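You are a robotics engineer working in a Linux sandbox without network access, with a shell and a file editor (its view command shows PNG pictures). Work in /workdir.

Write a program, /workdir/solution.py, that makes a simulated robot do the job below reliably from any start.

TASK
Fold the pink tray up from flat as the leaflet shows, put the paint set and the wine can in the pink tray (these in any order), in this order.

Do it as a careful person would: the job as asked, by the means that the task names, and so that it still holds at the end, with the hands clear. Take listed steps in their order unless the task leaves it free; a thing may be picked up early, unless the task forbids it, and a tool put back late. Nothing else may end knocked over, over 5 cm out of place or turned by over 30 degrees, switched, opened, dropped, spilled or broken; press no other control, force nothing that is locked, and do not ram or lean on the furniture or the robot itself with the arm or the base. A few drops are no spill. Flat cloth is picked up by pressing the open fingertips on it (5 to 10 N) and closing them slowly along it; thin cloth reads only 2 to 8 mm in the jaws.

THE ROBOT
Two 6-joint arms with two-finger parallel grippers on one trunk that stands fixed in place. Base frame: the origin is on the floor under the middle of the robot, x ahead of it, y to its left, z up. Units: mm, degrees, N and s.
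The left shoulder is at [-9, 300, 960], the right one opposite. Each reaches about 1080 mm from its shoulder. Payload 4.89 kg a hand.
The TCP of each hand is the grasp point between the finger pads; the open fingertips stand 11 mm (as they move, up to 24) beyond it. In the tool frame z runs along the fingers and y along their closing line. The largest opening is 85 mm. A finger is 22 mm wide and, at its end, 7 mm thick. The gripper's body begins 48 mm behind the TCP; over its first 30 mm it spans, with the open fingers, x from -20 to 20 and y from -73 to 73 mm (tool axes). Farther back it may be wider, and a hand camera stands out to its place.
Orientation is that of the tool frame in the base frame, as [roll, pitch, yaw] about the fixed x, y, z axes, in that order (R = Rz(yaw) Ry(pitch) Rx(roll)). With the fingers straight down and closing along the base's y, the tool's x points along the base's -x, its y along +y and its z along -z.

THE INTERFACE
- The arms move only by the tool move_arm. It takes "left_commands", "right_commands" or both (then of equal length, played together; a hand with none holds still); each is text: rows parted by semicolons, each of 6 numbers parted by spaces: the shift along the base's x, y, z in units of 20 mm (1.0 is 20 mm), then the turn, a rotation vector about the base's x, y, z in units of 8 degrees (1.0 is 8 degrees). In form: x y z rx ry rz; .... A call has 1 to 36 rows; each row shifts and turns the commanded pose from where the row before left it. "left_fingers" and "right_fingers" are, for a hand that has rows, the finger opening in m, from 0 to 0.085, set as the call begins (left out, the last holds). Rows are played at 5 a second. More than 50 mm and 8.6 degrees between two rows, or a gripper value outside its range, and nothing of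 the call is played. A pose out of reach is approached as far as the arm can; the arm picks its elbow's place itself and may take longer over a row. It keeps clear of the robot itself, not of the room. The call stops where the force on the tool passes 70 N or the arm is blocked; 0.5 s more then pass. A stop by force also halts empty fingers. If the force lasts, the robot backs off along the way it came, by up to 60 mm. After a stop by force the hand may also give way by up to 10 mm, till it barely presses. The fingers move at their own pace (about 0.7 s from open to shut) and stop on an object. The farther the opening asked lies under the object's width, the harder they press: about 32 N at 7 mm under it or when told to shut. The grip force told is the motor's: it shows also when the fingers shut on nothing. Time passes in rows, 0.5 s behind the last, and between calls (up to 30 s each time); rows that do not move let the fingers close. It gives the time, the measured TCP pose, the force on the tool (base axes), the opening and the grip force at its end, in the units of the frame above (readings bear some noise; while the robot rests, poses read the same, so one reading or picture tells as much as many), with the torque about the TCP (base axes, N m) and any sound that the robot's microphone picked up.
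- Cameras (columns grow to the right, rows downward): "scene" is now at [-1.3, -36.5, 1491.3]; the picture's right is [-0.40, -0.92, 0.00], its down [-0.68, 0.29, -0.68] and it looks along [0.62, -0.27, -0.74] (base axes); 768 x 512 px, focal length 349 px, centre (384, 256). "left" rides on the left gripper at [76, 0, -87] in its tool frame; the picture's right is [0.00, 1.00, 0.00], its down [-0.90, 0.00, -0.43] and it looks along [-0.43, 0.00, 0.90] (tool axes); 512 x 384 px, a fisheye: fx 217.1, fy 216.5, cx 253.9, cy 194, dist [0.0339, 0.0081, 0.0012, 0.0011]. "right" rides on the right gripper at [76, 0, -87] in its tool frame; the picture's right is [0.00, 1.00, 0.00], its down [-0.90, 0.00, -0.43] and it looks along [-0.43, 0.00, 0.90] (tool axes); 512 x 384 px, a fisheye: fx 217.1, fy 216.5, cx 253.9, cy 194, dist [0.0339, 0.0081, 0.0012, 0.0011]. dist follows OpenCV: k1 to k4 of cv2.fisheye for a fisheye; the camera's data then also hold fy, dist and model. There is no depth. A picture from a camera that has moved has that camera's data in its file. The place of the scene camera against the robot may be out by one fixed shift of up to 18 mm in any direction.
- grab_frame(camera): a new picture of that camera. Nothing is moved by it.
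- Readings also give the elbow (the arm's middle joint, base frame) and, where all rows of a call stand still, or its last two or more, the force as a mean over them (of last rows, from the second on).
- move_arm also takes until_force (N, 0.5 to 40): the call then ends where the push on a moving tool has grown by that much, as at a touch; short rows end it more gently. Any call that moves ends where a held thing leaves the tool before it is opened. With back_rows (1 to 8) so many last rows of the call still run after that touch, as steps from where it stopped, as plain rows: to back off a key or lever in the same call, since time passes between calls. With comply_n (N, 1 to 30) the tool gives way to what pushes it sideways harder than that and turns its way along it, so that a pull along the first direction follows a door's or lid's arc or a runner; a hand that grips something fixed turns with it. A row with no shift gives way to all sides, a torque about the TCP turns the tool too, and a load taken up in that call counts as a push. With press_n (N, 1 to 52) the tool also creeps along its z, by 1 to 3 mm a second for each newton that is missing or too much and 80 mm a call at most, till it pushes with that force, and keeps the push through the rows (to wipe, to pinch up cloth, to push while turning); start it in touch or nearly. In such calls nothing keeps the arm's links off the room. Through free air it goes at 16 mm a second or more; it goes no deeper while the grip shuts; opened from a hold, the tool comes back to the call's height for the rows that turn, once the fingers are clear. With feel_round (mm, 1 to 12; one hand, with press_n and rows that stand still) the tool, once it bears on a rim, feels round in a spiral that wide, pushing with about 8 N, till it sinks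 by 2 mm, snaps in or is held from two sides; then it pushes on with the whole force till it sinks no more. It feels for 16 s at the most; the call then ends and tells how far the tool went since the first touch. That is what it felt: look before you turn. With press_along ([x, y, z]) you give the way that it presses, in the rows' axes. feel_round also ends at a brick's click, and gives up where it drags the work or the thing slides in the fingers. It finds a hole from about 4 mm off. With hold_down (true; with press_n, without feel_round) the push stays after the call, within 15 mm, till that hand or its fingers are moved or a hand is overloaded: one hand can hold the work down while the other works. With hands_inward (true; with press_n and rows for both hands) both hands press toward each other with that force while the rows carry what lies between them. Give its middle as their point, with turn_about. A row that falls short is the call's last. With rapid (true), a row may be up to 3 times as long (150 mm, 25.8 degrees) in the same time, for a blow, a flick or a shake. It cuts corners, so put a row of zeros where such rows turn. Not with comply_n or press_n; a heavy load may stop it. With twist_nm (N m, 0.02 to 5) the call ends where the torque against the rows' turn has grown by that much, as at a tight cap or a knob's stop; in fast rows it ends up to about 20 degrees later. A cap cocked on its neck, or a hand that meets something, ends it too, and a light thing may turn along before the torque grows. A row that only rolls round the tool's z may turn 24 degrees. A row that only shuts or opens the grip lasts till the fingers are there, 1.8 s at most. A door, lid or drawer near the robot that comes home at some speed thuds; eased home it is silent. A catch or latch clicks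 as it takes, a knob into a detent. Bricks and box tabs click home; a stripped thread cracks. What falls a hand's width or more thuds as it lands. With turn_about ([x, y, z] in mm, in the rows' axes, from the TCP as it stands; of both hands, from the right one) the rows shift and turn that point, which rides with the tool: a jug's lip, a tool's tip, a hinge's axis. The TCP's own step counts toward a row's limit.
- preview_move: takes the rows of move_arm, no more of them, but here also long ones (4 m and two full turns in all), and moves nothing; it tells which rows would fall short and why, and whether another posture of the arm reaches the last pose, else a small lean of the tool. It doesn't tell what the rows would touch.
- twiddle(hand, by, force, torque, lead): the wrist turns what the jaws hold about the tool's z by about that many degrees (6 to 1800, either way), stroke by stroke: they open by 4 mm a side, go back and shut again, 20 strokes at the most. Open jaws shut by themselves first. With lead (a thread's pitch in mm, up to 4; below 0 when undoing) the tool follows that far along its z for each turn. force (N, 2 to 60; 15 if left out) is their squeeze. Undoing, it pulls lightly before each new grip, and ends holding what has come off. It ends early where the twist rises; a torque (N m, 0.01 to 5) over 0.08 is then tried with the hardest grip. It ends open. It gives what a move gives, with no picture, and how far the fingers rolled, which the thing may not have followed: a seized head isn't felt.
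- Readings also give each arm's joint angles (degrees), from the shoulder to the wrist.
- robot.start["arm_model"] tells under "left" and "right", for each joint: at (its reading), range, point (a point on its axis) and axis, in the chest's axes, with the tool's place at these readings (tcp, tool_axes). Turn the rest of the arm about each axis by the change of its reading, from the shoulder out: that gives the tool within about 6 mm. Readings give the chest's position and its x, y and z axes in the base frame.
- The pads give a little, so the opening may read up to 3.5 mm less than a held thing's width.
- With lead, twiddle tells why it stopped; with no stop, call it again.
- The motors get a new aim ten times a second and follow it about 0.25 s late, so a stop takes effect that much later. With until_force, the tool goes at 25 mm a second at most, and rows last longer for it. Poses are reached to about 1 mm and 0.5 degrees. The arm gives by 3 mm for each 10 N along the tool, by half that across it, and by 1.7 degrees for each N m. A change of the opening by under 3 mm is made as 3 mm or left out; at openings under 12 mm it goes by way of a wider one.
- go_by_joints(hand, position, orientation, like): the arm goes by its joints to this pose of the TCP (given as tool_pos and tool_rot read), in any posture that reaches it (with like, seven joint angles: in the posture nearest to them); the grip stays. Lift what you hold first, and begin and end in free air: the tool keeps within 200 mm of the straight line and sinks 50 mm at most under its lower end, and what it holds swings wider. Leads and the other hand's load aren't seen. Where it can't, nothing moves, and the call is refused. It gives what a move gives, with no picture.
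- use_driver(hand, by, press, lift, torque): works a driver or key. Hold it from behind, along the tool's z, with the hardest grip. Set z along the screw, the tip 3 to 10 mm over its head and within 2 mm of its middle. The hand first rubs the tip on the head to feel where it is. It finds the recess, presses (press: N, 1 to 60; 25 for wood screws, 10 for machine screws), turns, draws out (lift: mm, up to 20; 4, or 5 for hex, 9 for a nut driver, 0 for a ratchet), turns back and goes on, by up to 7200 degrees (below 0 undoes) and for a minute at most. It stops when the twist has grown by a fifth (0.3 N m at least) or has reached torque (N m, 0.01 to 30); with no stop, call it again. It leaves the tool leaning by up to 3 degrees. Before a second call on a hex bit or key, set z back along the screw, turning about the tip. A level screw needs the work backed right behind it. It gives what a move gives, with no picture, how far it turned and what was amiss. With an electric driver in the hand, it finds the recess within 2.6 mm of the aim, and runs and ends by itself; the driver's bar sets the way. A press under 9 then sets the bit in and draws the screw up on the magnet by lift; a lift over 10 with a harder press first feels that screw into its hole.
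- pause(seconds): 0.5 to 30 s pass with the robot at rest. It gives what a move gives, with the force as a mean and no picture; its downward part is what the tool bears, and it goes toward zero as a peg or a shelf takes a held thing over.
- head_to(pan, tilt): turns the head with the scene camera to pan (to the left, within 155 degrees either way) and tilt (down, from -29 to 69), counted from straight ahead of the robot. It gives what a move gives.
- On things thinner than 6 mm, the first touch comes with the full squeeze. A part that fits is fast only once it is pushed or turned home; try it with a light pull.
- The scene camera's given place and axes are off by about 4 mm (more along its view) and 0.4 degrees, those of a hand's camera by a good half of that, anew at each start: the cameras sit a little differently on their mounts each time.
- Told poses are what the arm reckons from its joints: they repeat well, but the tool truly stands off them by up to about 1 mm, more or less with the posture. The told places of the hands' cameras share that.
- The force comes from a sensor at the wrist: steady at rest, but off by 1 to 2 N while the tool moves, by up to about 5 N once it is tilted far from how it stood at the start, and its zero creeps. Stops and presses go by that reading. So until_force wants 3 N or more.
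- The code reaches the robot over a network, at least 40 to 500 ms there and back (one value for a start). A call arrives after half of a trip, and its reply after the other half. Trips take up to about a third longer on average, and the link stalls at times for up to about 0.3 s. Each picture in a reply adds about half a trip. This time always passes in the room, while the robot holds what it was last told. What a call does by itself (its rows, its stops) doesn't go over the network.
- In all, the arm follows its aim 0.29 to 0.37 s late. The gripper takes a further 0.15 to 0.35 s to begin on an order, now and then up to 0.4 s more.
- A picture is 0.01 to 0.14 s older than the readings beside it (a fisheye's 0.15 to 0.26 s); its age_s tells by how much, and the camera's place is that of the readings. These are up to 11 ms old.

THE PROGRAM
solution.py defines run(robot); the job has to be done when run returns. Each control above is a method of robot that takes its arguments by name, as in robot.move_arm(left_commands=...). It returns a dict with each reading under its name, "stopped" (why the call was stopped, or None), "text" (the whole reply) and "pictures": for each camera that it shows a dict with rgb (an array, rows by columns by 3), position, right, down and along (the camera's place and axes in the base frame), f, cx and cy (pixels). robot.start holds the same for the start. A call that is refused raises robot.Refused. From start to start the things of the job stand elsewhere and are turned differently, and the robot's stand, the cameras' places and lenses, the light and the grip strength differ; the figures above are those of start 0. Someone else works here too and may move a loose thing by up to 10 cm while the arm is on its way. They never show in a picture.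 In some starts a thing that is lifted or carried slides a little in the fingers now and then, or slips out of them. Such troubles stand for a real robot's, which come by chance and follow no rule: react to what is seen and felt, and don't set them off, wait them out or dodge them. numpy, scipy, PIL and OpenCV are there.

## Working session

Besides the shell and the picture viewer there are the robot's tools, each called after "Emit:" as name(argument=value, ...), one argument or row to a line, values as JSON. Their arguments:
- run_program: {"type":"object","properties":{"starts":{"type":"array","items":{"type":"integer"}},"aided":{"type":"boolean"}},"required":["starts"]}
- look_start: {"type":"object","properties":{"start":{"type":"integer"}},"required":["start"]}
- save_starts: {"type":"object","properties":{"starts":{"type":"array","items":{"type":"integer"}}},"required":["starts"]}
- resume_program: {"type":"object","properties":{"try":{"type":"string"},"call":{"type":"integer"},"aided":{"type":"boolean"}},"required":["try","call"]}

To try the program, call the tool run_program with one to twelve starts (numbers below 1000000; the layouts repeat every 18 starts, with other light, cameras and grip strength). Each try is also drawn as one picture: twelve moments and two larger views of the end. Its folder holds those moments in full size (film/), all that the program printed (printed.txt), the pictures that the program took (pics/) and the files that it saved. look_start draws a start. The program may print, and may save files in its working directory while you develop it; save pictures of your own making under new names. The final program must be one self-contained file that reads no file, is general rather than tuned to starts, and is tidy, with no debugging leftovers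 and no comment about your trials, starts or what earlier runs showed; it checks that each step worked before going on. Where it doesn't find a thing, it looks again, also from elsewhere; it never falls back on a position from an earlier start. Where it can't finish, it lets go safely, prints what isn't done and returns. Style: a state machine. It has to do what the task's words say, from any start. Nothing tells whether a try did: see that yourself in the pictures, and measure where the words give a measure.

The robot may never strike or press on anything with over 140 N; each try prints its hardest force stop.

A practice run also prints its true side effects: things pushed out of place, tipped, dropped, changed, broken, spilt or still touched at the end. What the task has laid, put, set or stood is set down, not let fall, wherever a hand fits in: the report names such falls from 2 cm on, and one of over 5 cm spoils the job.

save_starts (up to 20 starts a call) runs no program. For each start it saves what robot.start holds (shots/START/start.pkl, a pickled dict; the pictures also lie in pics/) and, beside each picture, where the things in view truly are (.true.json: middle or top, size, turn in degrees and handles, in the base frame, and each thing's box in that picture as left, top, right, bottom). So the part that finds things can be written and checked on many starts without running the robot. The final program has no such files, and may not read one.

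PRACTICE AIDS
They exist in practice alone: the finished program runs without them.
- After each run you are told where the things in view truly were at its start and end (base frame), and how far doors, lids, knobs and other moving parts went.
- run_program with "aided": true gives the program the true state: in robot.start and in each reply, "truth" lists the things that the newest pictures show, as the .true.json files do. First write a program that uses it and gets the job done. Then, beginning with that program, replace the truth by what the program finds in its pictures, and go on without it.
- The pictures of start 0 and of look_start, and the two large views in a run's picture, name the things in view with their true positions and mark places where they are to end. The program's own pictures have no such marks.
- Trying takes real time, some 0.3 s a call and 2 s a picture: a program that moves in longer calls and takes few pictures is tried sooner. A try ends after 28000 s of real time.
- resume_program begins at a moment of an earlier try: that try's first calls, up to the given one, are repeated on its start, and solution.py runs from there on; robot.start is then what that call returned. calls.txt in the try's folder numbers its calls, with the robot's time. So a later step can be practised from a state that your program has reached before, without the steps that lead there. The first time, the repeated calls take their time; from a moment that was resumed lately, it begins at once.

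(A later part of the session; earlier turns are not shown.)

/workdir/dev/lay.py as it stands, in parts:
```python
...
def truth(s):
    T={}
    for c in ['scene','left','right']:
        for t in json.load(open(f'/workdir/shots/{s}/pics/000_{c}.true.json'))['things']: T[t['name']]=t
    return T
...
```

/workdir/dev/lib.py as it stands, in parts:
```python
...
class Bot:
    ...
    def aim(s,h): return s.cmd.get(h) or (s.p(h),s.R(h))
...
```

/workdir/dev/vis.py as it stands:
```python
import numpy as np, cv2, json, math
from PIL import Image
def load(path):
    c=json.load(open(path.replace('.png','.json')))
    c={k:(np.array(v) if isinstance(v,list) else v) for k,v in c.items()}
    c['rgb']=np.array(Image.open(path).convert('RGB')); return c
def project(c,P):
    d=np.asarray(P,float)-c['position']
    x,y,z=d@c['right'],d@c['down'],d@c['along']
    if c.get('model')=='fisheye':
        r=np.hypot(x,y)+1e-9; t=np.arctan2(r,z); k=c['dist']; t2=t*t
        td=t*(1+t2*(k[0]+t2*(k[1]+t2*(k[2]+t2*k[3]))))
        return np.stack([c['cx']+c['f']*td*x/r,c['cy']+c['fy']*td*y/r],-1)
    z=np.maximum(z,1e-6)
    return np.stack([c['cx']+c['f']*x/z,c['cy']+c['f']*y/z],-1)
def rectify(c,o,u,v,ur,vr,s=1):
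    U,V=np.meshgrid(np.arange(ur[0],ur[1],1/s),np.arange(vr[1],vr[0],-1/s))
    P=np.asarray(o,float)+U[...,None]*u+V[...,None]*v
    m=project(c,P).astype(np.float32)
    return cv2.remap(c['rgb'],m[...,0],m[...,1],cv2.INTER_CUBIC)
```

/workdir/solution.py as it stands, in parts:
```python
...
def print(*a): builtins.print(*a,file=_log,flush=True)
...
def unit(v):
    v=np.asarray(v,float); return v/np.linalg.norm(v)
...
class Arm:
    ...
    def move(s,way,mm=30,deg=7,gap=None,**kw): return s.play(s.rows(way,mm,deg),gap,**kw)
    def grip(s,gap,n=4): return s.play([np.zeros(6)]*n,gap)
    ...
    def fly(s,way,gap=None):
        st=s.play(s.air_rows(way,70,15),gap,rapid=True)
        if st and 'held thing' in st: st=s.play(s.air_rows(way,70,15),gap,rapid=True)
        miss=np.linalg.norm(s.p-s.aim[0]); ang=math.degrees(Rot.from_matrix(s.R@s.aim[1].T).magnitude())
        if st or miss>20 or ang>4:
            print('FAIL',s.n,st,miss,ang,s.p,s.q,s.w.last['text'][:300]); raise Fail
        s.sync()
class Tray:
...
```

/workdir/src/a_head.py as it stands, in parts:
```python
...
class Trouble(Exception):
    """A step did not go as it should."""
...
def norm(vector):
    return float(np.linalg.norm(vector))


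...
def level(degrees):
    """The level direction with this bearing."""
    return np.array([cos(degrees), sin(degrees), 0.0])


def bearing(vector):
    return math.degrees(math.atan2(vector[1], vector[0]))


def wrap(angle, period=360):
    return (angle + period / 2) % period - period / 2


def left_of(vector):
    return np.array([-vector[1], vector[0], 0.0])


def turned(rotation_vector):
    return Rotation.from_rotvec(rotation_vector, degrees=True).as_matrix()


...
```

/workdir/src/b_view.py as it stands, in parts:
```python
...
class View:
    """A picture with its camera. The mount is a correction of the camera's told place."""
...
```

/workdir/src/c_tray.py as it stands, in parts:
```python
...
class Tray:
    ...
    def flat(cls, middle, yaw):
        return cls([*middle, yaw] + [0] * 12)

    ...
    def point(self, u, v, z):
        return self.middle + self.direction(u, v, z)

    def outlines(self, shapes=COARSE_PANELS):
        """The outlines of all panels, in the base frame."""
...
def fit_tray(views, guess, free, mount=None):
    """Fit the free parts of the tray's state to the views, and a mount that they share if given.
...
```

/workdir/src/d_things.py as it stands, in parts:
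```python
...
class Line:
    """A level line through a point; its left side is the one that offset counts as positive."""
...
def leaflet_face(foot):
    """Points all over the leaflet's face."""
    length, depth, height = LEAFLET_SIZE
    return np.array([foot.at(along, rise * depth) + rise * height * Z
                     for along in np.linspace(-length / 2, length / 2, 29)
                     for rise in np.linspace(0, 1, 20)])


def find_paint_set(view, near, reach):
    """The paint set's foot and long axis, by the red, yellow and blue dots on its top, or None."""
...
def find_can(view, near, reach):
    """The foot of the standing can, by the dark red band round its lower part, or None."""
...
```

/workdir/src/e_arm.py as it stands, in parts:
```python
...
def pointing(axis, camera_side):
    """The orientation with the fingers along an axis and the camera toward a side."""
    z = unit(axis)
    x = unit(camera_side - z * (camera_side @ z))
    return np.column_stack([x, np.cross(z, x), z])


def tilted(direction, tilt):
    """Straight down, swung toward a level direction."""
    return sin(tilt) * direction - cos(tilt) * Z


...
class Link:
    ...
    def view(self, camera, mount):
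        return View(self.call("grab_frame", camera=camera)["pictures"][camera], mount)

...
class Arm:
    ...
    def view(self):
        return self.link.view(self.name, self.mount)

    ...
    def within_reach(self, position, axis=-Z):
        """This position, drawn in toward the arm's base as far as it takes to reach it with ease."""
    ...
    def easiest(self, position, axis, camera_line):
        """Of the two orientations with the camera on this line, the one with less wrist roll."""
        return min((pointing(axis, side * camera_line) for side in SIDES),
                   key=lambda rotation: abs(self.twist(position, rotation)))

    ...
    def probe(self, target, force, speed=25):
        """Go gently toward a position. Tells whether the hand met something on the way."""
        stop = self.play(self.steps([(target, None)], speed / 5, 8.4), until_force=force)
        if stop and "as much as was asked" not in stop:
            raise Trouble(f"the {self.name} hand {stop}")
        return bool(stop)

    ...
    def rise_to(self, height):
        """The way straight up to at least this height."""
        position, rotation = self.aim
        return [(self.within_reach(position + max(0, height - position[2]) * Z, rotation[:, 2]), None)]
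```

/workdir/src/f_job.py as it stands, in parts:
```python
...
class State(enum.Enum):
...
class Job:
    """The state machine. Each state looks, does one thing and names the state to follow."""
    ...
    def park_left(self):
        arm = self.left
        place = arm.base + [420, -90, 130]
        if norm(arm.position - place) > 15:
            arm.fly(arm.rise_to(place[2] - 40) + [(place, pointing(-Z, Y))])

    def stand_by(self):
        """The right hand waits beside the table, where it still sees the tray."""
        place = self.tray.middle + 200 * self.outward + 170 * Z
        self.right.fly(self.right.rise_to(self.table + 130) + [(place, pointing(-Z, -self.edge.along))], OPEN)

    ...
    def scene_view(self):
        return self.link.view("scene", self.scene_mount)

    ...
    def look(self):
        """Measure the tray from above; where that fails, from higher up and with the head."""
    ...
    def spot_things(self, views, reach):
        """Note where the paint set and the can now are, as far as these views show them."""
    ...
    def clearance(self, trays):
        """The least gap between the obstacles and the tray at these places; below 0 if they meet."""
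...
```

View /tmp/a.png

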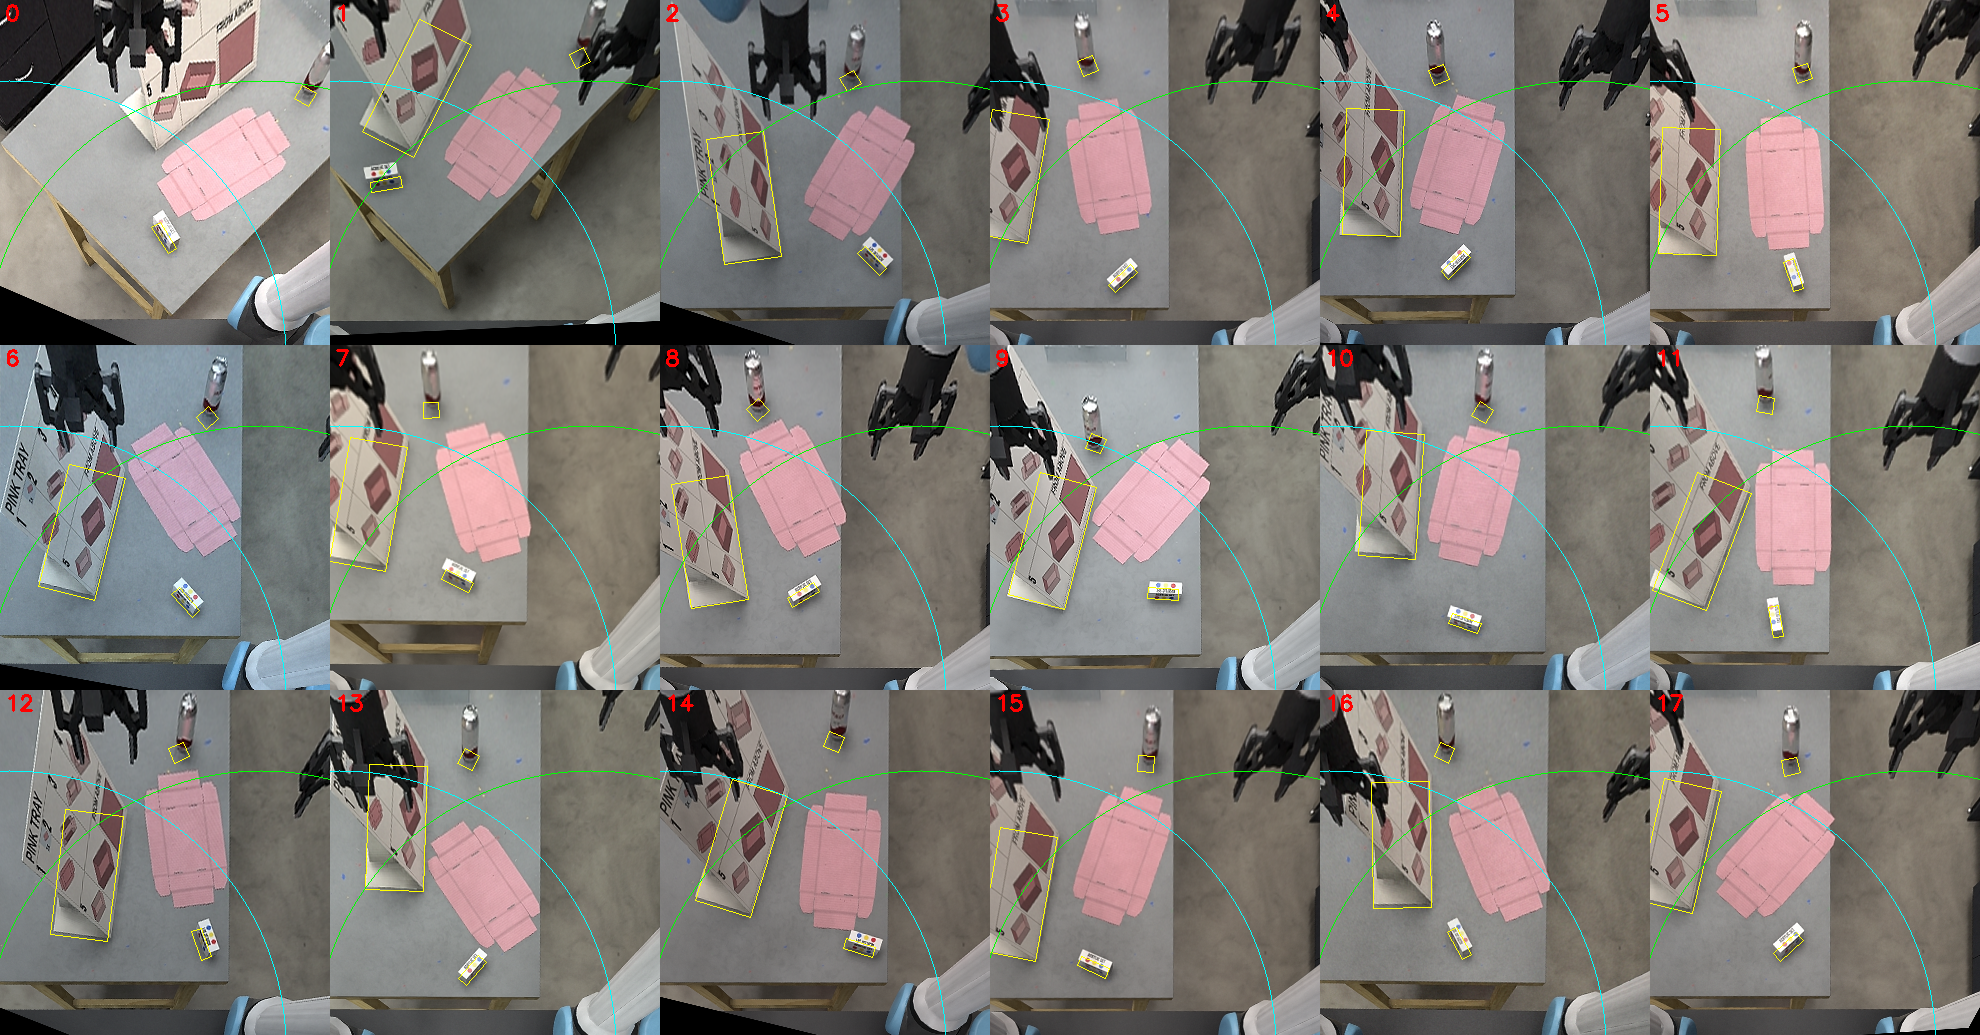

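```bash
cd /workdir; cat > src/g_load.py <<'EOF'

    def outside_tray(self, point):
        """How far a point lies outside the tray's base; below 0 within it."""
        offset = point - self.tray.middle
        return max(abs(offset @ self.tray.u) - BASE_U, abs(offset @ self.tray.v) - BASE_V)

    def berth(self, along):
        """A place on the tray's floor, this far toward the table's edge from its middle."""
        return self.tray.point(math.copysign(1, self.tray.u @ self.outward) * along, 0, 2 * MID_CARD)

    def leaflet_points(self):
        return leaflet_face(self.leaflet) if self.leaflet else np.zeros((0, 3))

    def make_way_for(self, arm):
        if arm is self.left:
            self.stand_by()
        else:
            self.park_left()

    def take(self, arm, width):
        arm.grip(SHUT)
        if abs(arm.gap - width) > 7:
            arm.grip(OPEN)
            raise Trouble("the fingers did not close on it")
        arm.carrying = True

    def set_down(self, arm, position):
        """Lower what is held until it stands, near this position of the TCP."""
        arm.move([(position + 24 * Z, None)], speed=60)
        if not arm.probe(position - 14 * Z, 3.5, speed=12):
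            raise Trouble("nothing took the weight of the load")
        arm.carrying = False

    def put_in_tray(self, arm, foot, radius, berth, turn):
        """Carry what is held low over the table, then over the wall, and set it down."""
        position, rotation = arm.aim
        final = turned(turn * Z) @ rotation
        goal = berth + turned(turn * Z) @ (position - foot)
        shares = np.linspace(0, 1, 25)[:, None]
        straight = foot + shares * (berth - foot)
        bow = 4 * shares * (1 - shares) * left_of(unit(berth - foot))
        hazards = self.leaflet_points()[::20, :2] if self.leaflet else np.zeros((1, 2))

        def cost(depth):
            room = np.linalg.norm((straight + depth * bow)[3:-3, None, :2] - hazards, axis=2).min()
            return 0.3 * abs(depth) - min(room, radius + 60)

        track = straight + min(range(-60, 61, 20), key=cost) * bow
        low = [point for point in track[1:] if self.outside_tray(point) > radius + 45]
        way = [(position + 9 * Z, None)] + [(point + position - foot + 9 * Z, None) for point in low[::-4][::-1]]
        arm.move(way + [(np.r_[way[-1][0][:2], goal[2] + 76], None), (goal + 76 * Z, final)], speed=130)
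        self.set_down(arm, goal)

    def locate_paint_set(self):
        """Bring a hand over the paint set, looking until two pictures in a row agree."""
        if self.paint_set is None:
            self.search_table()
        if self.paint_set is None:
            raise Trouble("the paint set is not to be seen")
        for height in (150, 105, 105, 105):
            foot, direction = self.paint_set
            arm = self.left if foot[1] > 150 else self.right
            self.make_way_for(arm)
            rotation = arm.easiest(foot, -Z, level(direction))
            arm.fly(arm.rise_to(self.table + height) + [(foot + height * Z, rotation)], OPEN)
            self.paint_set = find_paint_set(arm.view(), np.r_[foot[:2], self.table], 130)
            if self.paint_set is None:
                raise Trouble("the paint set is no longer there")
            if height < 150 and norm(self.paint_set[0] - foot) < 8:
                return arm
        raise Trouble("the paint set does not stay in one place")

    def load_paint_set(self):
        tray = self.look()
        arm = self.locate_paint_set()
        foot, direction = self.paint_set
        if self.outside_tray(foot) < -15:
            return State.WINE_CAN
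        rotation = arm.easiest(foot, -Z, level(direction))
        arm.fly([(foot + 62 * Z, rotation)])
        if arm.probe(foot + 29 * Z, 5):
            raise Trouble("the fingers came down on the paint set")
        self.take(arm, PAINT_SIZE[1])
        berth = self.berth(32)
        turn = wrap(bearing(arm.easiest(berth, -Z, tray.v)[:, 0]) - bearing(rotation[:, 0]))
        self.put_in_tray(arm, foot, PAINT_SIZE[0] / 2, berth, turn)
        self.paint_set = (berth, direction + turn)
        arm.grip(PAINT_SIZE[1] + 20)
        arm.move([(arm.aim[0] + 70 * Z, None)])
        return State.PAINT_SET

    def plan_can_grip(self):
        """The arm, the heading and tilt of its fingers, and how far short of the can's axis they stay.

        The can may stand at the very end of an arm's reach, and the leaflet in the left arm's way.
        """
        face = self.leaflet_points()[::3]
        plans = []
        for arm, tilt, swing, short in itertools.product((self.right, self.left), range(10, 71, 4),
                                                         range(-30, 31, 10), (0, 6, 12, 17, 21)):
            heading = bearing(self.can - arm.base) + swing
            position = self.can + CAN_GRIP * Z - short * level(heading)
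            axis = tilted(level(heading), tilt)
            stretch = arm.stretch(position, axis)
            if stretch < 814:
                room = arm.room(position, axis, face)
                cost = (tilt + 2 * short + 0.2 * abs(swing) + max(0, stretch - 790)
                        + 3 * max(0, 35 - room) + 10 * (arm is self.left))
                plans.append((cost, arm, heading, tilt, short))
        if not plans:
            raise Trouble("the can is out of reach")
        return min(plans, key=lambda plan: plan[0])[1:]

    def locate_can(self):
        """Bring a hand before the can, looking until two pictures in a row agree."""
        if self.can is None:
            self.search_table()
        if self.can is None:
            raise Trouble("the can is not to be seen")
        for back, height in ((130, 170), (62, 115), (62, 115), (62, 115)):
            foot = self.can
            arm, heading, tilt, short = self.plan_can_grip()
            self.make_way_for(arm)
            ahead = level(heading)
            rotation = pointing(tilted(ahead, tilt if back < 130 else max(tilt - 15, 25)), -ahead)
            place = arm.within_reach(foot - back * ahead + height * Z, rotation[:, 2])
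            arm.fly(arm.rise_to(place[2]) + [(place, rotation)], OPEN)
            self.can = find_can(arm.view(), np.r_[foot[:2], self.table], 130)
            if self.can is None:
                raise Trouble("the can is no longer there")
            if back < 130 and norm(self.can - foot) < 8:
                return arm, ahead, tilt, short
        raise Trouble("the can does not stay in one place")

    def load_can(self):
        self.look()
        arm, ahead, tilt, short = self.locate_can()
        foot = self.can
        position = foot + CAN_GRIP * Z - short * ahead
        arm.move([(position - 45 * ahead + 12 * Z, None), (position, None)], speed=50)
        self.take(arm, 2 * CAN_RADIUS)
        direct = tilt <= 42 and short <= 6
        if direct:
            berth, face = self.berth(-50), self.leaflet_points()

            def cost(turn):
                axis = turned(turn * Z) @ arm.aim[1][:, 2]
                return (abs(wrap(bearing(axis) - bearing(berth - arm.base))) * 0.2
                        - min(arm.room(berth + CAN_GRIP * Z, axis, face), 50))

            self.put_in_tray(arm, foot, CAN_RADIUS, berth, min(range(-70, 71, 10), key=cost))
            self.can = berth
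        else:
            draw = 80 * level(bearing(self.right.base - foot))
            arm.move([(position - 5 * ahead + 3 * Z, None), (position + draw + 3 * Z, None)], speed=40)
            arm.probe(position + draw - 10 * Z, 3.5, speed=10)
            arm.carrying = False
            self.can = foot + draw
        arm.grip(OPEN)
        back = arm.aim[0] - 55 * arm.aim[1][:, 2]
        arm.move([(back, None), (back + 50 * Z, None)])
        return State.CHECK if direct else State.WINE_CAN

    def search_table(self):
        """With both hands out of the way, look the table over anew."""
        self.park_left()
        self.stand_by()
        self.spot_things([self.scene_view(), self.right.view()], 650)

    def check(self):
        tray = self.look()
        return State.DONE


def run(robot):
    Job(robot).run()
EOF
sed -i 's/^SPRUNG_END = \(.*\)$/SPRUNG_END = \1\nCAN_GRIP = 73.0             # the height at which the can is held/' src/f_job.py
cat > dev/wrap.py <<'EOF'


# ================================================================ practice wrapper
import pickle as _pk, traceback as _tb, time as _time, base64 as _b64
_log = open("log.txt", "w")
def _L(*a): print(*a, file=_log, flush=True)
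def _r(v, n=0): return np.round(np.asarray(v, float), n).tolist()
class _Proxy:
    def __init__(s, robot):
        s.r = robot; s.start = dict(robot.start); s.Refused = robot.Refused; s.truth = {}; s.n = 0; s.clock = 0; s.seen = {}
        s.note(s.start)
    def note(s, rep):
        for t in rep.get('truth', []) or []:
            if t['name'] in ('paint set', 'wine can', 'leaflet') and t['name'] in s.truth and norm(np.subtract(t['centre'], s.truth[t['name']]['centre'])) > 2:
                _L('      TRUTH moved', t['name'], s.truth[t['name']]['centre'], '->', t['centre'], 'yaw', t['yaw'], 'tilt', t['tilt'])
            s.truth[t['name']] = t
    def __getattr__(s, name):
        f = getattr(s.r, name)
        def g(**k):
            s.n += 1
            try: rep = f(**k)
            except s.Refused as e:
                _L('   #%d' % s.n, name, 'REFUSED', e); raise
            s.clock = rep.get('clock', s.clock)
            who = [fr.name for fr in _tb.extract_stack()[:-1] if fr.name not in ('call', 'play', 'run', '<module>', 'w', 'g', '<lambda>')][-3:]
            h = 'left' if 'left_commands' in k or k.get('camera') == 'left' else 'right'
            rows = k.get(h + '_commands', '').count(';') + 1 if name == 'move_arm' else ''
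            if h + '_tool_pos' in rep and name != 'grab_frame':
                _L('   #%d t%.0f' % (s.n, s.clock), '/'.join(who), h[0], rows, _r(rep[h + '_tool_pos'], 1), _r(rep[h + '_tool_rot']), 'F', _r(rep[h + '_ft_force']), 'g', rep[h + '_finger_gap'], 'j6 %.0f' % rep[h + '_joint angles'][6], rep.get('heard') or '', ('STOP ' + rep['stopped'][:150]) if rep.get('stopped') else '')
            else: _L('   #%d t%.0f' % (s.n, s.clock), '/'.join(who), name, k.get('camera', ''))
            s.note(rep)
            return rep
        return g
_KEEP = ['scene_mount', 'tray', 'edge', 'leaflet', 'paint_set', 'can', 'in_doubt', 'folds', 'latched']
def _dump(job):
    d = {}
    for k, v in vars(job).items():
        if k in ('link', 'left', 'right', 'survey_views'): continue
        d[k] = ('Tray', v.state) if isinstance(v, Tray) else ('Line', v.point, v.direction) if isinstance(v, Line) else ('View',) if isinstance(v, View) else ('', v)
    d['_mount'] = job.right.mount
    d['_start'] = {k: job.link.robot.start[k] for k in ('arm_model', 'chest position')}
    return d
def _true_state(P, tray):
    T = P.truth
    if 'pink tray' not in T: return None
    t = T['pink tray']; st = np.zeros(16); st[:3] = t['centre']; st[3] = tray.state[3] + wrap(t['yaw'] - tray.state[3], 180)
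    flip = -1 if abs(wrap(t['yaw'] - st[3])) > 90 else 1
    now = lambda n: T.get('pink tray ' + n, {}).get('now', np.nan)
    for sn, side in (('front', -1), ('back', 1)):
        st[WALL[side * flip]] = now(sn + ' wall')
        for en, end in (('left', -1), ('right', 1)): st[EAR[end * flip, side * flip]] = now(f'{en} {sn} ear')
    for en, end in (('left', -1), ('right', 1)): st[END[end * flip]] = [now(f'{en} {p}') for p in ('outer wall', 'wall top', 'inner wall')]
    return st
def _patch(P):
    def wrap_state(name):
        f = getattr(Job, name)
        def w(self):
            _L('STATE', name, 'after call', P.n, 't%.0f' % P.clock)
            _pk.dump((name, _dump(self)), open('state_%03d.pkl' % P.n, 'wb'))
            if name in STOP_AT: return State.DONE
            try: return f(self)
            except Trouble as e:
                _L('TROUBLE', e); P.troubles = getattr(P.__dict__, 'x', 0) + P.__dict__.get('troubles', 0) + 1
                if P.troubles > MAX_TROUBLES: raise SystemExit
                raise
        setattr(Job, name, w)
    for n in ['survey', 'slide', 'walls', 'ears', 'end_walls', 'set_back', 'load_paint_set', 'load_can', 'check']: wrap_state(n)
    def after(name, report, owner=Job):
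        f = getattr(owner, name) if owner else globals()[name]
        def w(*a, **k):
            t0 = _time.process_time(); out = f(*a, **k); report(out, _time.process_time() - t0, *a); return out
        setattr(owner, name, w) if owner else globals().__setitem__(name, w)
    def rep_tray(out, dt, self, *a):
        if out is None: _L('  READ none'); return
        _L('  READ %.1fs' % dt, _r(out.state[:4], 1), [int(round(x)) for x in out.state[4:]])
        st = _true_state(P, out)
        if st is not None: _L('  TRUE     ', _r(st[:4], 1), [int(round(x)) if x == x else None for x in st[4:]])
    after('read_tray', rep_tray)
    after('fit_tray', lambda out, dt, *a: _L('      fit match %.2f' % out[1]), None)
    tr = lambda n: (P.truth[n]['centre'], P.truth[n]['yaw']) if n in P.truth else None
    after('find_can', lambda out, dt, *a: _L('  CAN %.1fs' % dt, None if out is None else _r(out), 'true', tr('wine can')), None)
    after('find_paint_set', lambda out, dt, *a: _L('  PAINT %.1fs' % dt, None if out is None else (_r(out[0]), out[1]), 'true', tr('paint set')), None)
    after('find_table_edge', lambda out, dt, *a: _L('  EDGE %.1fs' % dt, None if out is None else (_r(out.point), out.direction)), None)
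    after('find_leaflet', lambda out, dt, *a: _L('  LEAFLET %.1fs' % dt, None if out is None else (_r(out.at(0, 96)), out.direction), 'true', tr('leaflet')), None)
    after('station', lambda out, dt, self: _L('  STATION', _r(out), 'inset %.0f' % self.edge.offset(out)))
    after('plan_push', lambda out, dt, self: _L('  PUSH %.1fs' % dt, _r(out[0][-1].state[:4]), 'clear %.0f' % self.clearance(out[0][1:])))
    after('plan_can_grip', lambda out, dt, self: _L('  CANGRIP %.1fs' % dt, out[0].name, _r(out[1:])))
def run(robot):
    P = _Proxy(robot)
    first = State.SURVEY
    if RESUME:
        name, d = _pk.loads(_b64.b64decode(RESUME[1])); P.n = RESUME[0]
        for k, v in d.pop('_start').items(): P.start.setdefault(k, v)
    _patch(P)
    job = Job(P)
    if RESUME:
        job.right.mount[:] = d.pop('_mount')
        for k, v in d.items():
            if v[0] != 'View': setattr(job, k, Tray(v[1]) if v[0] == 'Tray' else Line(v[1], v[2]) if v[0] == 'Line' else v[1])
        to = {'survey': State.SURVEY, 'slide': State.SLIDE, 'walls': State.WALLS, 'ears': State.EARS, 'end_walls': State.END_WALLS, 'set_back': State.SET_BACK, 'load_paint_set': State.PAINT_SET, 'load_can': State.WINE_CAN, 'check': State.CHECK}[name]
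        job.survey = lambda: to
    try: HOOK(job, P)
    except SystemExit: _L('ABORTED')
    except Exception: _L(_tb.format_exc()); print(_tb.format_exc()[-600:])
    _L('END t%.0f' % P.clock)
def HOOK(job, P): job.run()
EOF
cat > dev/build.py <<'EOF'
import sys, glob, base64, argparse
p=argparse.ArgumentParser()
p.add_argument('--pure',action='store_true'); p.add_argument('--stop',default=''); p.add_argument('--resume',nargs=2); p.add_argument('--troubles',type=int,default=4); p.add_argument('--hook')
a=p.parse_args()
src=''.join(open(f).read() for f in sorted(glob.glob('/workdir/src/*.py')))
open('/workdir/dev/sol.py','w').write(src)
if not a.pure:
    res=None
    if a.resume: res=(int(a.resume[1]),base64.b64encode(open('/workdir/runs/%s/state_%03d.pkl'%(a.resume[0],int(a.resume[1])),'rb').read()).decode())
    src+=open('/workdir/dev/wrap.py').read()+f"STOP_AT={a.stop.split(',')!r}\nRESUME={res!r}\nMAX_TROUBLES={a.troubles}\n"
    if a.hook: src+=open(a.hook).read()
compile(src,'solution.py','exec')
open('/workdir/solution.py','w').write(src)
EOF
python dev/build.py --troubles 1 && python -m pyflakes dev/sol.py; wc -l dev/sol.py
```

```text
1434 dev/sol.py
python3.13: No module named pyflakes
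```

Emit:
run_program(
  starts=[5],
  aided=true,
)

```text
start 5: the program ran to its end; ended at 176 s after 70 calls; force stops 0; side effects: kit tray is still touched; picture: runs/028_start5/film.png
truly, at the start (base frame, mm): pink tray middle [637.0, 0.0, 741.0], turned -177.0 degrees; paint set middle [333.0, -28.0, 758.0], turned -162.0 degrees; pink tray inside top [637.0, -4.0, 742.0], turned -177.0 degrees; wine can middle [1004.0, -59.0, 787.0], turned -161.0 degrees; leaflet middle [612.0, 318.0, 873.0], turned -2.0 degrees; pink tray right front ear middle [491.0, 87.0, 741.0], turned to -0.0 degrees (shut 90.0, open 0.0); pink tray front wall middle [631.0, 97.0, 741.0], turned to -0.0 degrees (shut 90.0, open 0.0); pink tray back wall middle [643.0, -96.0, 741.0], turned to -0.0 degrees (shut 90.0, open 0.0); pink tray right outer wall middle [500.0, -8.0, 741.0], turned to 0.0 degrees (shut 90.0, open 0.0); pink tray right wall top middle [472.0, -10.0, 741.0], turned to -0.0 degrees (shut 90.0, open 0.0); pink tray right back ear middle [503.0, -103.0, 741.0], turned to -0.0 degrees (shut 90.0, open 0.0); pink tray left front ear middle [771.0, 104.0, 741.0], turned to -0.0 degrees (shut 90.0, open 0.0); pink tray right inner wall middle [444.0, -11.0, 741.0], turned to -0.0 degrees (shut 90.0, open 0.0); pink tray left back ear middle [783.0, -86.0, 741.0], turned to -0.0 degrees (shut 90.0, open 0.0); pink tray left outer wall middle [774.0, 9.0, 741.0], turned to 0.0 degrees (shut 90.0, open 0.0); pink tray left wall top middle [802.0, 10.0, 741.0], turned to -0.0 degrees (shut 90.0, open 0.0)
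truly, at the end (base frame, mm): pink tray middle [636.0, -84.0, 741.0], turned 90.0 degrees; paint set middle [333.0, -28.0, 758.0], turned -162.0 degrees; pink tray inside top [632.0, -84.0, 742.0], turned 90.0 degrees; wine can middle [1004.0, -59.0, 787.0], turned -161.0 degrees; pink tray right outer wall middle [636.0, 53.0, 741.0], turned to 0.0 degrees (shut 90.0, open 0.0); pink tray front wall middle [710.0, -84.0, 767.0], turned to 82.6 degrees (shut 90.0, open 0.0); pink tray back wall middle [562.0, -84.0, 767.0], turned to 83.1 degrees (shut 90.0, open 0.0); pink tray right front ear middle [710.0, 56.0, 765.0], turned to -0.6 degrees (shut 90.0, open 0.0); pink tray right back ear middle [562.0, 56.0, 765.0], turned to -0.6 degrees (shut 90.0, open 0.0); pink tray right wall top middle [636.0, 81.0, 741.0], turned to -0.0 degrees (shut 90.0, open 0.0); pink tray right inner wall middle [636.0, 109.0, 741.0], turned to -0.0 degrees (shut 90.0, open 0.0); pink tray left inner wall middle [637.0, -277.0, 741.0], turned to 0.0 degrees (shut 90.0, open 0.0); pink tray left front ear middle [711.0, -224.0, 765.0], turned to -0.6 degrees (shut 90.0, open 0.0); pink tray left wall top middle [636.0, -249.0, 741.0], turned to 0.0 degrees (shut 90.0, open 0.0); pink tray left back ear middle [562.0, -224.0, 765.0], turned to -0.6 degrees (shut 90.0, open 0.0); pink tray left outer wall middle [636.0, -221.0, 741.0], turned to 0.2 degrees (shut 90.0, open 0.0)
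truly, parts that move: pink tray right front ear turns from 90 (shut) to 0 (open) degrees: -0 at the start, -12.3 to -0 on the way, -0.6 at the end; pink tray front wall turns from 90 (shut) to 0 (open) degrees: -0 at the start, -0.1 to 143.7 on the way, 82.6 at the end; pink tray back wall turns from 90 (shut) to 0 (open) degrees: -0 at the start, -0 to 144.2 on the way, 83.1 at the end; pink tray right outer wall turns from 90 (shut) to 0 (open) degrees: 0 at the start, 0 to 0.2 on the way, 0 at the end; pink tray right wall top turns from 90 (shut) to 0 (open) degrees: -0 at the start, -0 to -0 on the way, -0 at the end; pink tray right back ear turns from 90 (shut) to 0 (open) degrees: -0 at the start, -13.4 to -0 on the way, -0.6 at the end; pink tray left front ear turns from 90 (shut) to 0 (open) degrees: -0 at the start, -12.3 to 0.2 on the way, -0.6 at the end; pink tray right inner wall turns from 90 (shut) to 0 (open) degrees: -0 at the start, -0 to -0 on the way, -0 at the end
While trying to fold up the long walls: the left hand did not get to its place.
```

```bash
cd /workdir; cut -c1-220 runs/028_start5/log.txt
```

```text
STATE survey after call 0 t0
   #1 t3 survey/park_left/fly l 10 [480.1, 330.4, 1089.5] [180.0, -0.0, 90.0] F [0.0, -0.0, -0.0] g 85.3 j6 -96  
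   #2 t3 survey/scene_view/view grab_frame scene
      fit match 0.99
      fit match 0.99
   #3 t7 survey/view_from_above/fly r 10 [634.9, -55.4, 965.2] [-180.0, -0.0, 90.0] F [-0.0, -0.0, -0.0] g 85.3 j6 111  
   #4 t7 view_from_above/view/view grab_frame right
      fit match 1.00
   #5 t11 survey/view_from_above/fly r 10 [696.1, 1.8, 966.0] [-180.0, 0.0, 180.0] F [-0.0, -0.0, 0.0] g 85.3 j6 24  
   #6 t11 view_from_above/view/view grab_frame right
      fit match 1.00
   #7 t15 survey/view_from_above/fly r 10 [635.5, 58.3, 964.9] [180.0, 0.0, -90.0] F [0.0, -0.0, 0.0] g 85.3 j6 -61  
   #8 t15 view_from_above/view/view grab_frame right
      fit match 0.98
      fit match 0.99
   #9 t18 HOOK/survey/fly r 8 [516.2, -330.3, 986.3] [180.0, 0.0, 180.0] F [-0.0, 0.0, 0.0] g 85.3 j6 -6  
   #10 t18 survey/scene_view/view grab_frame scene
      fit match 0.99
  EDGE 1.1s ([637.0, -147.0, 747.0], np.float64(0.25))
  LEAFLET 1.2s ([607.0, 319.0, 747.0], np.float64(-1.75)) true ([612.0, 318.0, 873.0], -2.0)
  PAINT 2.7s ([333.0, -29.0, 747.0], 198) true ([333.0, -28.0, 758.0], -162.0)
  CAN 0.2s [1004.0, -60.0, 747.0] true ([1004.0, -59.0, 787.0], -161.0)
STATE slide after call 10 t18
   #11 t27 look/view_from_above/fly r 10 [632.7, 56.0, 916.1] [180.0, -0.0, -86.0] F [-0.0, -0.0, 0.0] g 85.3 j6 -64  
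   #12 t27 view_from_above/view/view grab_frame right
      fit match 0.97
  READ 0.1s [636.3, -0.1, 746.6, 3.7] [0, 0, 0, 0, 0, 0, 0, 0, 0, 0, 0, 0]
  TRUE      [637.0, 0.0, 741.0, 3.0] [0, 0, 0, 0, 0, 0, 0, 0, 0, 0, 0, 0]
  STATION [637.0, -85.0, 747.0] inset 62
  PUSH 0.5s [637.0, -85.0, 747.0, 0.0] clear 30
   #13 t30 HOOK/slide/fly r 6 [644.2, 141.7, 771.1] [180.0, -0.0, -87.0] F [0.0, -0.0, 0.0] g 85.3 j6 -59  
   #14 t33 HOOK/slide/probe r 9 [644.2, 141.9, 750.9] [180.0, -0.0, -87.0] F [-1.0, -1.0, 1.0] g 85.3 j6 -59  STOP stopped in row 9 (right hand): the force on the tool changed by as much as was asked; the commanded pose 
   #15 t36 HOOK/slide/move r 13 [653.8, 49.3, 751.3] [-180.0, 0.0, -90.0] F [-1.0, 2.0, 3.0] g 85.3 j6 -62  
   #16 t38 HOOK/slide/move r 1 [653.0, 51.6, 762.3] [180.0, 0.0, -90.0] F [-0.0, 0.0, -0.0] g 85.3 j6 -62  
STATE slide after call 16 t38
   #17 t40 look/view_from_above/fly r 6 [636.1, -30.6, 915.5] [180.0, 0.0, -90.0] F [0.0, -0.0, 0.0] g 85.3 j6 -67  
   #18 t40 view_from_above/view/view grab_frame right
      fit match 0.96
  READ 0.1s [637.0, -86.1, 746.6, 0.6] [0, 0, 0, 0, 0, 0, 0, 0, 0, 0, 0, 0]
  TRUE      [638.0, -85.0, 741.0, 0.0] [0, 0, 0, 0, 0, 0, 0, 0, 0, 0, 0, 0]
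STATE walls after call 18 t40
   #19 t42 look/view_from_above/fly r 4 [636.1, -30.1, 916.5] [180.0, 0.0, -90.0] F [-0.0, -0.0, 0.0] g 85.3 j6 -67  
   #20 t42 view_from_above/view/view grab_frame right
      fit match 0.96
  READ 0.1s [637.0, -86.1, 746.6, 0.5] [0, 0, 0, 0, 0, 0, 0, 0, 0, 0, 0, 0]
  TRUE      [638.0, -85.0, 741.0, -0.0] [0, 0, 0, 0, 0, 0, 0, 0, 0, 0, 0, 0]
   #21 t46 hold_down/stand_by/fly r 10 [637.7, -285.5, 916.7] [-180.0, 0.0, -180.0] F [-0.0, 0.0, 0.0] g 85.3 j6 -0  
   #22 t49 walls/hold_down/fly l 12 [636.7, -68.2, 832.2] [180.0, -0.0, 90.0] F [1.0, 0.0, 1.0] g 0.0 j6 -60  
   #23 t53 walls/hold_down/probe l 14 [637.3, -68.1, 766.2] [180.0, -0.0, 90.0] F [0.0, -0.0, 1.0] g 0.0 j6 -60  STOP stopped in row 14 (left hand): the force on the tool changed by as much as was asked; the commanded po
   #24 t55 walls/hold_down/move l 4 [637.3, -68.2, 765.7] [180.0, 0.0, 90.0] F [-6.0, 4.0, 25.0] g 0.0 j6 -60  
   #25 t55 hold_down/view/view grab_frame right
      fit match 0.95
   #26 t58 walls/raise_flap/fly r 8 [637.5, -276.9, 733.5] [135.0, 0.0, -180.0] F [0.0, -0.0, 4.0] g 0.0 j6 -23  
   #27 t63 walls/raise_flap/move r 22 [637.6, -140.2, 784.1] [135.0, 0.0, -180.0] F [-1.0, -3.0, 10.0] g 0.0 j6 -4  
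   #28 t68 walls/raise_flap/wait r  [637.8, -139.9, 783.5] [135.0, 0.0, -180.0] F [-0.0, -2.0, 9.0] g 0.0 j6 -4  
   #29 t72 walls/raise_flap/move r 13 [639.1, -253.5, 863.6] [135.0, 0.0, -180.0] F [1.0, 0.0, 3.0] g 0.0 j6 -20  
   #30 t74 walls/release/fly r 2 [639.8, -253.5, 876.1] [135.0, 0.0, -180.0] F [1.0, 0.0, 3.0] g 0.0 j6 -19  
   #31 t77 release/park_left/fly l 14 [479.4, 330.3, 1077.4] [180.0, 0.0, 90.0] F [0.0, -1.0, -0.0] g 0.0 j6 -96  
TROUBLE the left hand did not get to its place
   #32 t82 clear_hands/stand_by/fly r 7 [638.1, -286.1, 916.6] [-180.0, 0.0, -180.0] F [0.0, -0.0, -0.0] g 85.3 j6 -0  
STATE walls after call 32 t82
   #33 t85 look/view_from_above/fly r 10 [635.3, -30.1, 916.7] [-180.0, 0.0, -90.0] F [0.0, -0.0, 0.0] g 85.3 j6 -67  
   #34 t85 view_from_above/view/view grab_frame right
      fit match 0.97
  READ 0.2s [637.5, -86.7, 746.6, 0.5] [85, 0, 0, 0, -1, 0, 0, 0, 0, 0, 0, 0]
  TRUE      [638.0, -86.0, 741.0, -0.0] [83, 0, -1, 0, -1, 0, 0, 0, 0, 0, 0, 0]
   #35 t85 present/view/view grab_frame right
   #36 t85 present/scene_view/view grab_frame scene
  PAINT 0.5s ([336.0, -31.0, 747.0], 198) true ([333.0, -28.0, 758.0], -162.0)
  CAN 0.0s [1005.0, -59.0, 747.0] true ([1004.0, -59.0, 787.0], -161.0)
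  STATION [638.0, -85.0, 747.0] inset 62
   #37 t90 present/carry_tray/fly r 10 [638.9, -159.5, 829.1] [-180.0, 0.0, -180.0] F [-0.0, 0.0, 0.0] g 40.8 j6 12  
   #38 t92 present/carry_tray/probe r 7 [638.2, -158.0, 794.6] [-180.0, 0.0, -180.0] F [0.0, -0.0, 0.0] g 40.8 j6 12  
   #39 t94 present/carry_tray/grip r 1 [638.2, -158.0, 794.5] [-180.0, 0.0, -180.0] F [0.0, -0.0, 0.0] g 2.1 j6 12  
   #40 t100 present/carry_tray/move r 24 [637.0, -12.8, 794.8] [-180.0, 0.0, 0.0] F [-0.0, 0.0, 0.0] g 2.1 j6 -156  
   #41 t102 present/carry_tray/grip r 1 [636.9, -12.7, 794.8] [-180.0, 0.0, 0.0] F [0.0, -0.0, 0.0] g 40.0 j6 -156  
STATE walls after call 41 t102
   #42 t105 look/view_from_above/fly r 11 [636.6, -28.7, 916.5] [-180.0, 0.0, -90.0] F [0.0, -0.0, -0.0] g 85.3 j6 -67  
   #43 t105 view_from_above/view/view grab_frame right
      fit match 0.97
  READ 0.1s [636.5, -84.6, 746.6, 180.4] [84, 0, 1, 0, 0, 0, 0, 0, 0, 0, 0, 0]
  TRUE      [637.0, -84.0, 741.0, 180.0] [83, 0, -1, 0, -1, 0, 0, 0, 0, 0, 0, 0]
   #44 t108 hold_down/stand_by/fly r 10 [636.9, -284.6, 916.7] [-180.0, 0.0, -180.0] F [-0.0, 0.0, 0.0] g 85.3 j6 0  
   #45 t112 walls/hold_down/fly l 12 [636.0, -66.7, 832.2] [180.0, -0.0, 90.0] F [0.0, 0.0, 0.0] g 0.0 j6 -60  
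   #46 t116 walls/hold_down/probe l 14 [636.5, -66.9, 766.0] [180.0, -0.0, 90.0] F [0.0, -0.0, 1.0] g 0.0 j6 -60  STOP stopped in row 14 (left hand): the force on the tool changed by as much as was asked; the commanded p
   #47 t117 walls/hold_down/move l 4 [636.5, -66.9, 765.5] [180.0, -0.0, 90.0] F [-6.0, 5.0, 25.0] g 0.0 j6 -60  
   #48 t117 hold_down/view/view grab_frame right
      fit match 0.95
   #49 t121 walls/raise_flap/fly r 8 [636.9, -275.5, 733.6] [135.0, 0.0, -180.0] F [1.0, 0.0, 3.0] g 0.0 j6 -22  
   #50 t126 walls/raise_flap/move r 22 [636.0, -139.3, 784.3] [135.0, 0.0, -180.0] F [-1.0, -2.0, 11.0] g 0.0 j6 -4  
   #51 t130 walls/raise_flap/wait r  [636.1, -139.0, 783.8] [135.0, 0.0, -180.0] F [1.0, -2.0, 9.0] g 0.0 j6 -4  
   #52 t135 walls/raise_flap/move r 13 [637.0, -252.4, 863.5] [135.0, 0.0, -180.0] F [1.0, 1.0, 3.0] g 0.0 j6 -19  
   #53 t136 walls/release/fly r 2 [637.4, -252.4, 876.0] [135.0, 0.0, -180.0] F [0.0, -0.0, 3.0] g 0.0 j6 -19  
   #54 t140 release/park_left/fly l 14 [479.1, 330.4, 1078.1] [180.0, 0.0, 90.0] F [0.0, -0.0, -0.0] g 0.0 j6 -96  
STATE walls after call 54 t140
   #55 t145 look/view_from_above/fly r 11 [636.4, -28.8, 917.2] [-180.0, 0.0, -90.0] F [-0.0, 0.0, -0.0] g 85.3 j6 -67  
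   #56 t145 view_from_above/view/view grab_frame right
      fit match 0.97
  READ 0.2s [636.9, -85.1, 746.6, 180.4] [84, 84, 0, 0, 0, 0, 0, 0, 0, 0, 0, 0]
  TRUE      [638.0, -84.0, 741.0, 180.0] [83, 83, -1, -1, -1, -1, 0, 0, 0, 0, 0, 0]
STATE ears after call 56 t145
   #57 t147 look/view_from_above/fly r 4 [636.4, -28.9, 917.1] [-180.0, 0.0, -90.0] F [0.0, -0.0, 0.0] g 85.3 j6 -67  
   #58 t147 view_from_above/view/view grab_frame right
      fit match 0.98
  READ 0.2s [637.0, -85.1, 746.6, 180.4] [84, 84, 0, 0, 0, 0, 0, 0, 0, 0, 0, 0]
  TRUE      [638.0, -84.0, 741.0, 180.0] [83, 83, -1, -1, -1, -1, 0, 0, 0, 0, 0, 0]
   #59 t147 present/view/view grab_frame right
   #60 t147 present/scene_view/view grab_frame scene
  PAINT 0.8s ([336.0, -31.0, 747.0], 198) true ([333.0, -28.0, 758.0], -162.0)
  CAN 0.1s [1005.0, -59.0, 747.0] true ([1004.0, -59.0, 787.0], -161.0)
  STATION [637.0, -85.0, 747.0] inset 62
   #61 t152 present/carry_tray/fly r 10 [635.9, -13.2, 828.0] [-180.0, 0.0, -180.0] F [-0.0, -0.0, 0.0] g 40.0 j6 24  
   #62 t155 present/carry_tray/probe r 7 [636.1, -13.1, 794.2] [-180.0, 0.0, -180.0] F [-0.0, -0.0, 1.0] g 40.0 j6 24  
   #63 t157 present/carry_tray/grip r 1 [636.0, -13.1, 794.3] [-180.0, 0.0, -180.0] F [-0.0, -0.0, 1.0] g 2.1 j6 24  
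   #64 t160 present/carry_tray/move r 13 [564.6, -85.8, 794.5] [-180.0, 0.0, -90.0] F [-0.0, 0.0, 0.0] g 2.1 j6 -69  
   #65 t162 present/carry_tray/grip r 1 [564.7, -85.6, 794.6] [-180.0, 0.0, -90.0] F [0.0, -0.0, 0.0] g 40.0 j6 -70  
STATE ears after call 65 t162
   #66 t165 look/view_from_above/fly r 11 [693.5, -84.8, 916.3] [-180.0, 0.0, -180.0] F [-0.0, -0.0, -0.0] g 85.3 j6 17  
   #67 t165 view_from_above/view/view grab_frame right
      fit match 0.97
  READ 0.2s [636.1, -85.1, 746.6, 270.4] [84, 84, 1, 0, 0, 0, 0, 0, 0, 0, 0, 0]
  TRUE      [636.0, -84.0, 741.0, 270.0] [83, 83, -1, -1, -1, -1, 0, 0, 0, 0, 0, 0]
   #68 t169 hold_down/stand_by/fly r 6 [636.6, -284.0, 915.5] [-180.0, 0.0, -180.0] F [0.0, -0.0, 0.0] g 85.3 j6 0  
   #69 t172 ears/hold_down/fly l 12 [636.3, -34.0, 831.9] [180.0, -0.0, 90.0] F [0.0, 0.0, 0.0] g 0.0 j6 -62  
   #70 t176 ears/hold_down/probe l 14 [636.3, -32.3, 765.9] [180.0, -0.0, 90.0] F [-0.0, 0.0, 3.0] g 0.0 j6 -62  
TROUBLE the left hand did not find the tray's base
ABORTED
END t176
```

```bash
cd /workdir; ls runs/028_start5/pics | head -50 | tr '\n' ' '; cat > dev/t11.py <<'EOF'
from sol import *
from vis import load
import glob,sys
fs=sorted(glob.glob('/workdir/runs/028_start5/pics/*_right.png'))
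print(fs[:6])
fs=[f for f in fs if int(f.split('/')[-1][:3]) in eval(sys.argv[1])]
m=np.zeros(6)
views=[View(load(f),m) for f in fs]
t=Tray.flat([637,0,740],3)
t1,q=fit_tray(views,t,PLACE+[Z_AT],m); print(t1.state[:4],q,m.round(2))
m[:]=0
t1,q=fit_tray(views,t,PLACE,m); print(t1.state[:4],q,m.round(2))
from PIL import Image
ims=[]
for v in views:
    im=cv2.resize(np.uint8(v.rgb),None,fx=2,fy=2,interpolation=cv2.INTER_CUBIC)
    for o in t1.outlines(FINE_PANELS):
        p=(v.project(o)+0.5)*2-0.5
        cv2.polylines(im,[np.int32(p*8)],True,(0,0,255),1,cv2.LINE_AA,3)
    ims.append(im)
Image.fromarray(np.hstack(ims[:2])).save('/tmp/a.png')
EOF
cd dev; python t11.py "range(0,100)" 2>&1 | head -3
```

```text
000_left.json 000_left.png 000_right.json 000_right.png 000_scene.json 000_scene.png 002_scene.json 002_scene.png 004_right.json 004_right.png 007_right.json 007_right.png 009_right.json 009_right.png 012_scene.json 012_scene.png 015_right.json 015_right.png 023_right.json 023_right.png 025_right.json 025_right.png 032_right.json 032_right.png 045_right.json 045_right.png 046_right.json 046_right.png 047_scene.json 047_scene.png 056_right.json 056_right.png 063_right.json 063_right.png 074_right.json 074_right.png 076_right.json 076_right.png 077_right.json 077_right.png 078_scene.json 078_scene.png 087_right.json 087_right.png ['/workdir/runs/028_start5/pics/000_right.png', '/workdir/runs/028_start5/pics/004_right.png', '/workdir/runs/028_start5/pics/007_right.png', '/workdir/runs/028_start5/pics/009_right.png', '/workdir/runs/028_start5/pics/015_right.png', '/workdir/runs/028_start5/pics/023_right.png']
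[ 6.36179341e+02 -4.43056066e-01  7.45807770e+02  3.43423107e+00] 0.36788874841972186 [-2.28  1.32  0.5   0.01 -0.19  0.23]
[ 6.36161323e+02 -4.35922052e-01  7.40000000e+02  3.42127261e+00] 0.3673727473917167 [-2.29 -0.99  5.76  0.04 -0.19  0.24]
```

```bash
cd /workdir/dev; python t11.py "(4,7,9)" 2>&1 | tail -2; cat ../runs/028_start5/pics/004_right.json; echo; python -c "
import pickle
s=pickle.load(open('../shots/5/start.pkl','rb'))
print({k:v for k,v in s['pictures']['right'].items() if k!='rgb'})"
```

```text
[ 6.36812901e+02 -2.87089708e-01  7.46521033e+02  3.63949282e+00] 0.9887459807073955 [-0.42  1.33  0.33 -0.03 -0.31 -0.03]
[ 6.36796037e+02 -2.81288150e-01  7.40000000e+02  3.62958185e+00] 0.9887459807073955 [-0.33 -1.06  5.84  0.   -0.32 -0.03]
{"position": [635.3, 19.3, 1051.8], "right": [1.0, 0.0017, -0.0025], "down": [0.0027, -0.9042, 0.4272], "along": [-0.0015, -0.4272, -0.9042], "f": 217.1, "cx": 253.9, "cy": 194.0, "fy": 216.5, "dist": [0.0339, 0.0081, 0.0012, 0.0011], "model": "fisheye", "age_s": 0.199}
{'position': array([ 567.6, -333.3, 1094.2]), 'right': array([-0.0023,  1.    ,  0.    ]), 'down': array([0.903 , 0.002 , 0.4298]), 'along': array([ 0.4298,  0.001 , -0.903 ]), 'f': 217.1, 'cx': 253.9, 'cy': 194.0, 'fy': 216.5, 'dist': array([0.0339, 0.0081, 0.0012, 0.0011]), 'model': 'fisheye', 'age_s': 0.195}
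```

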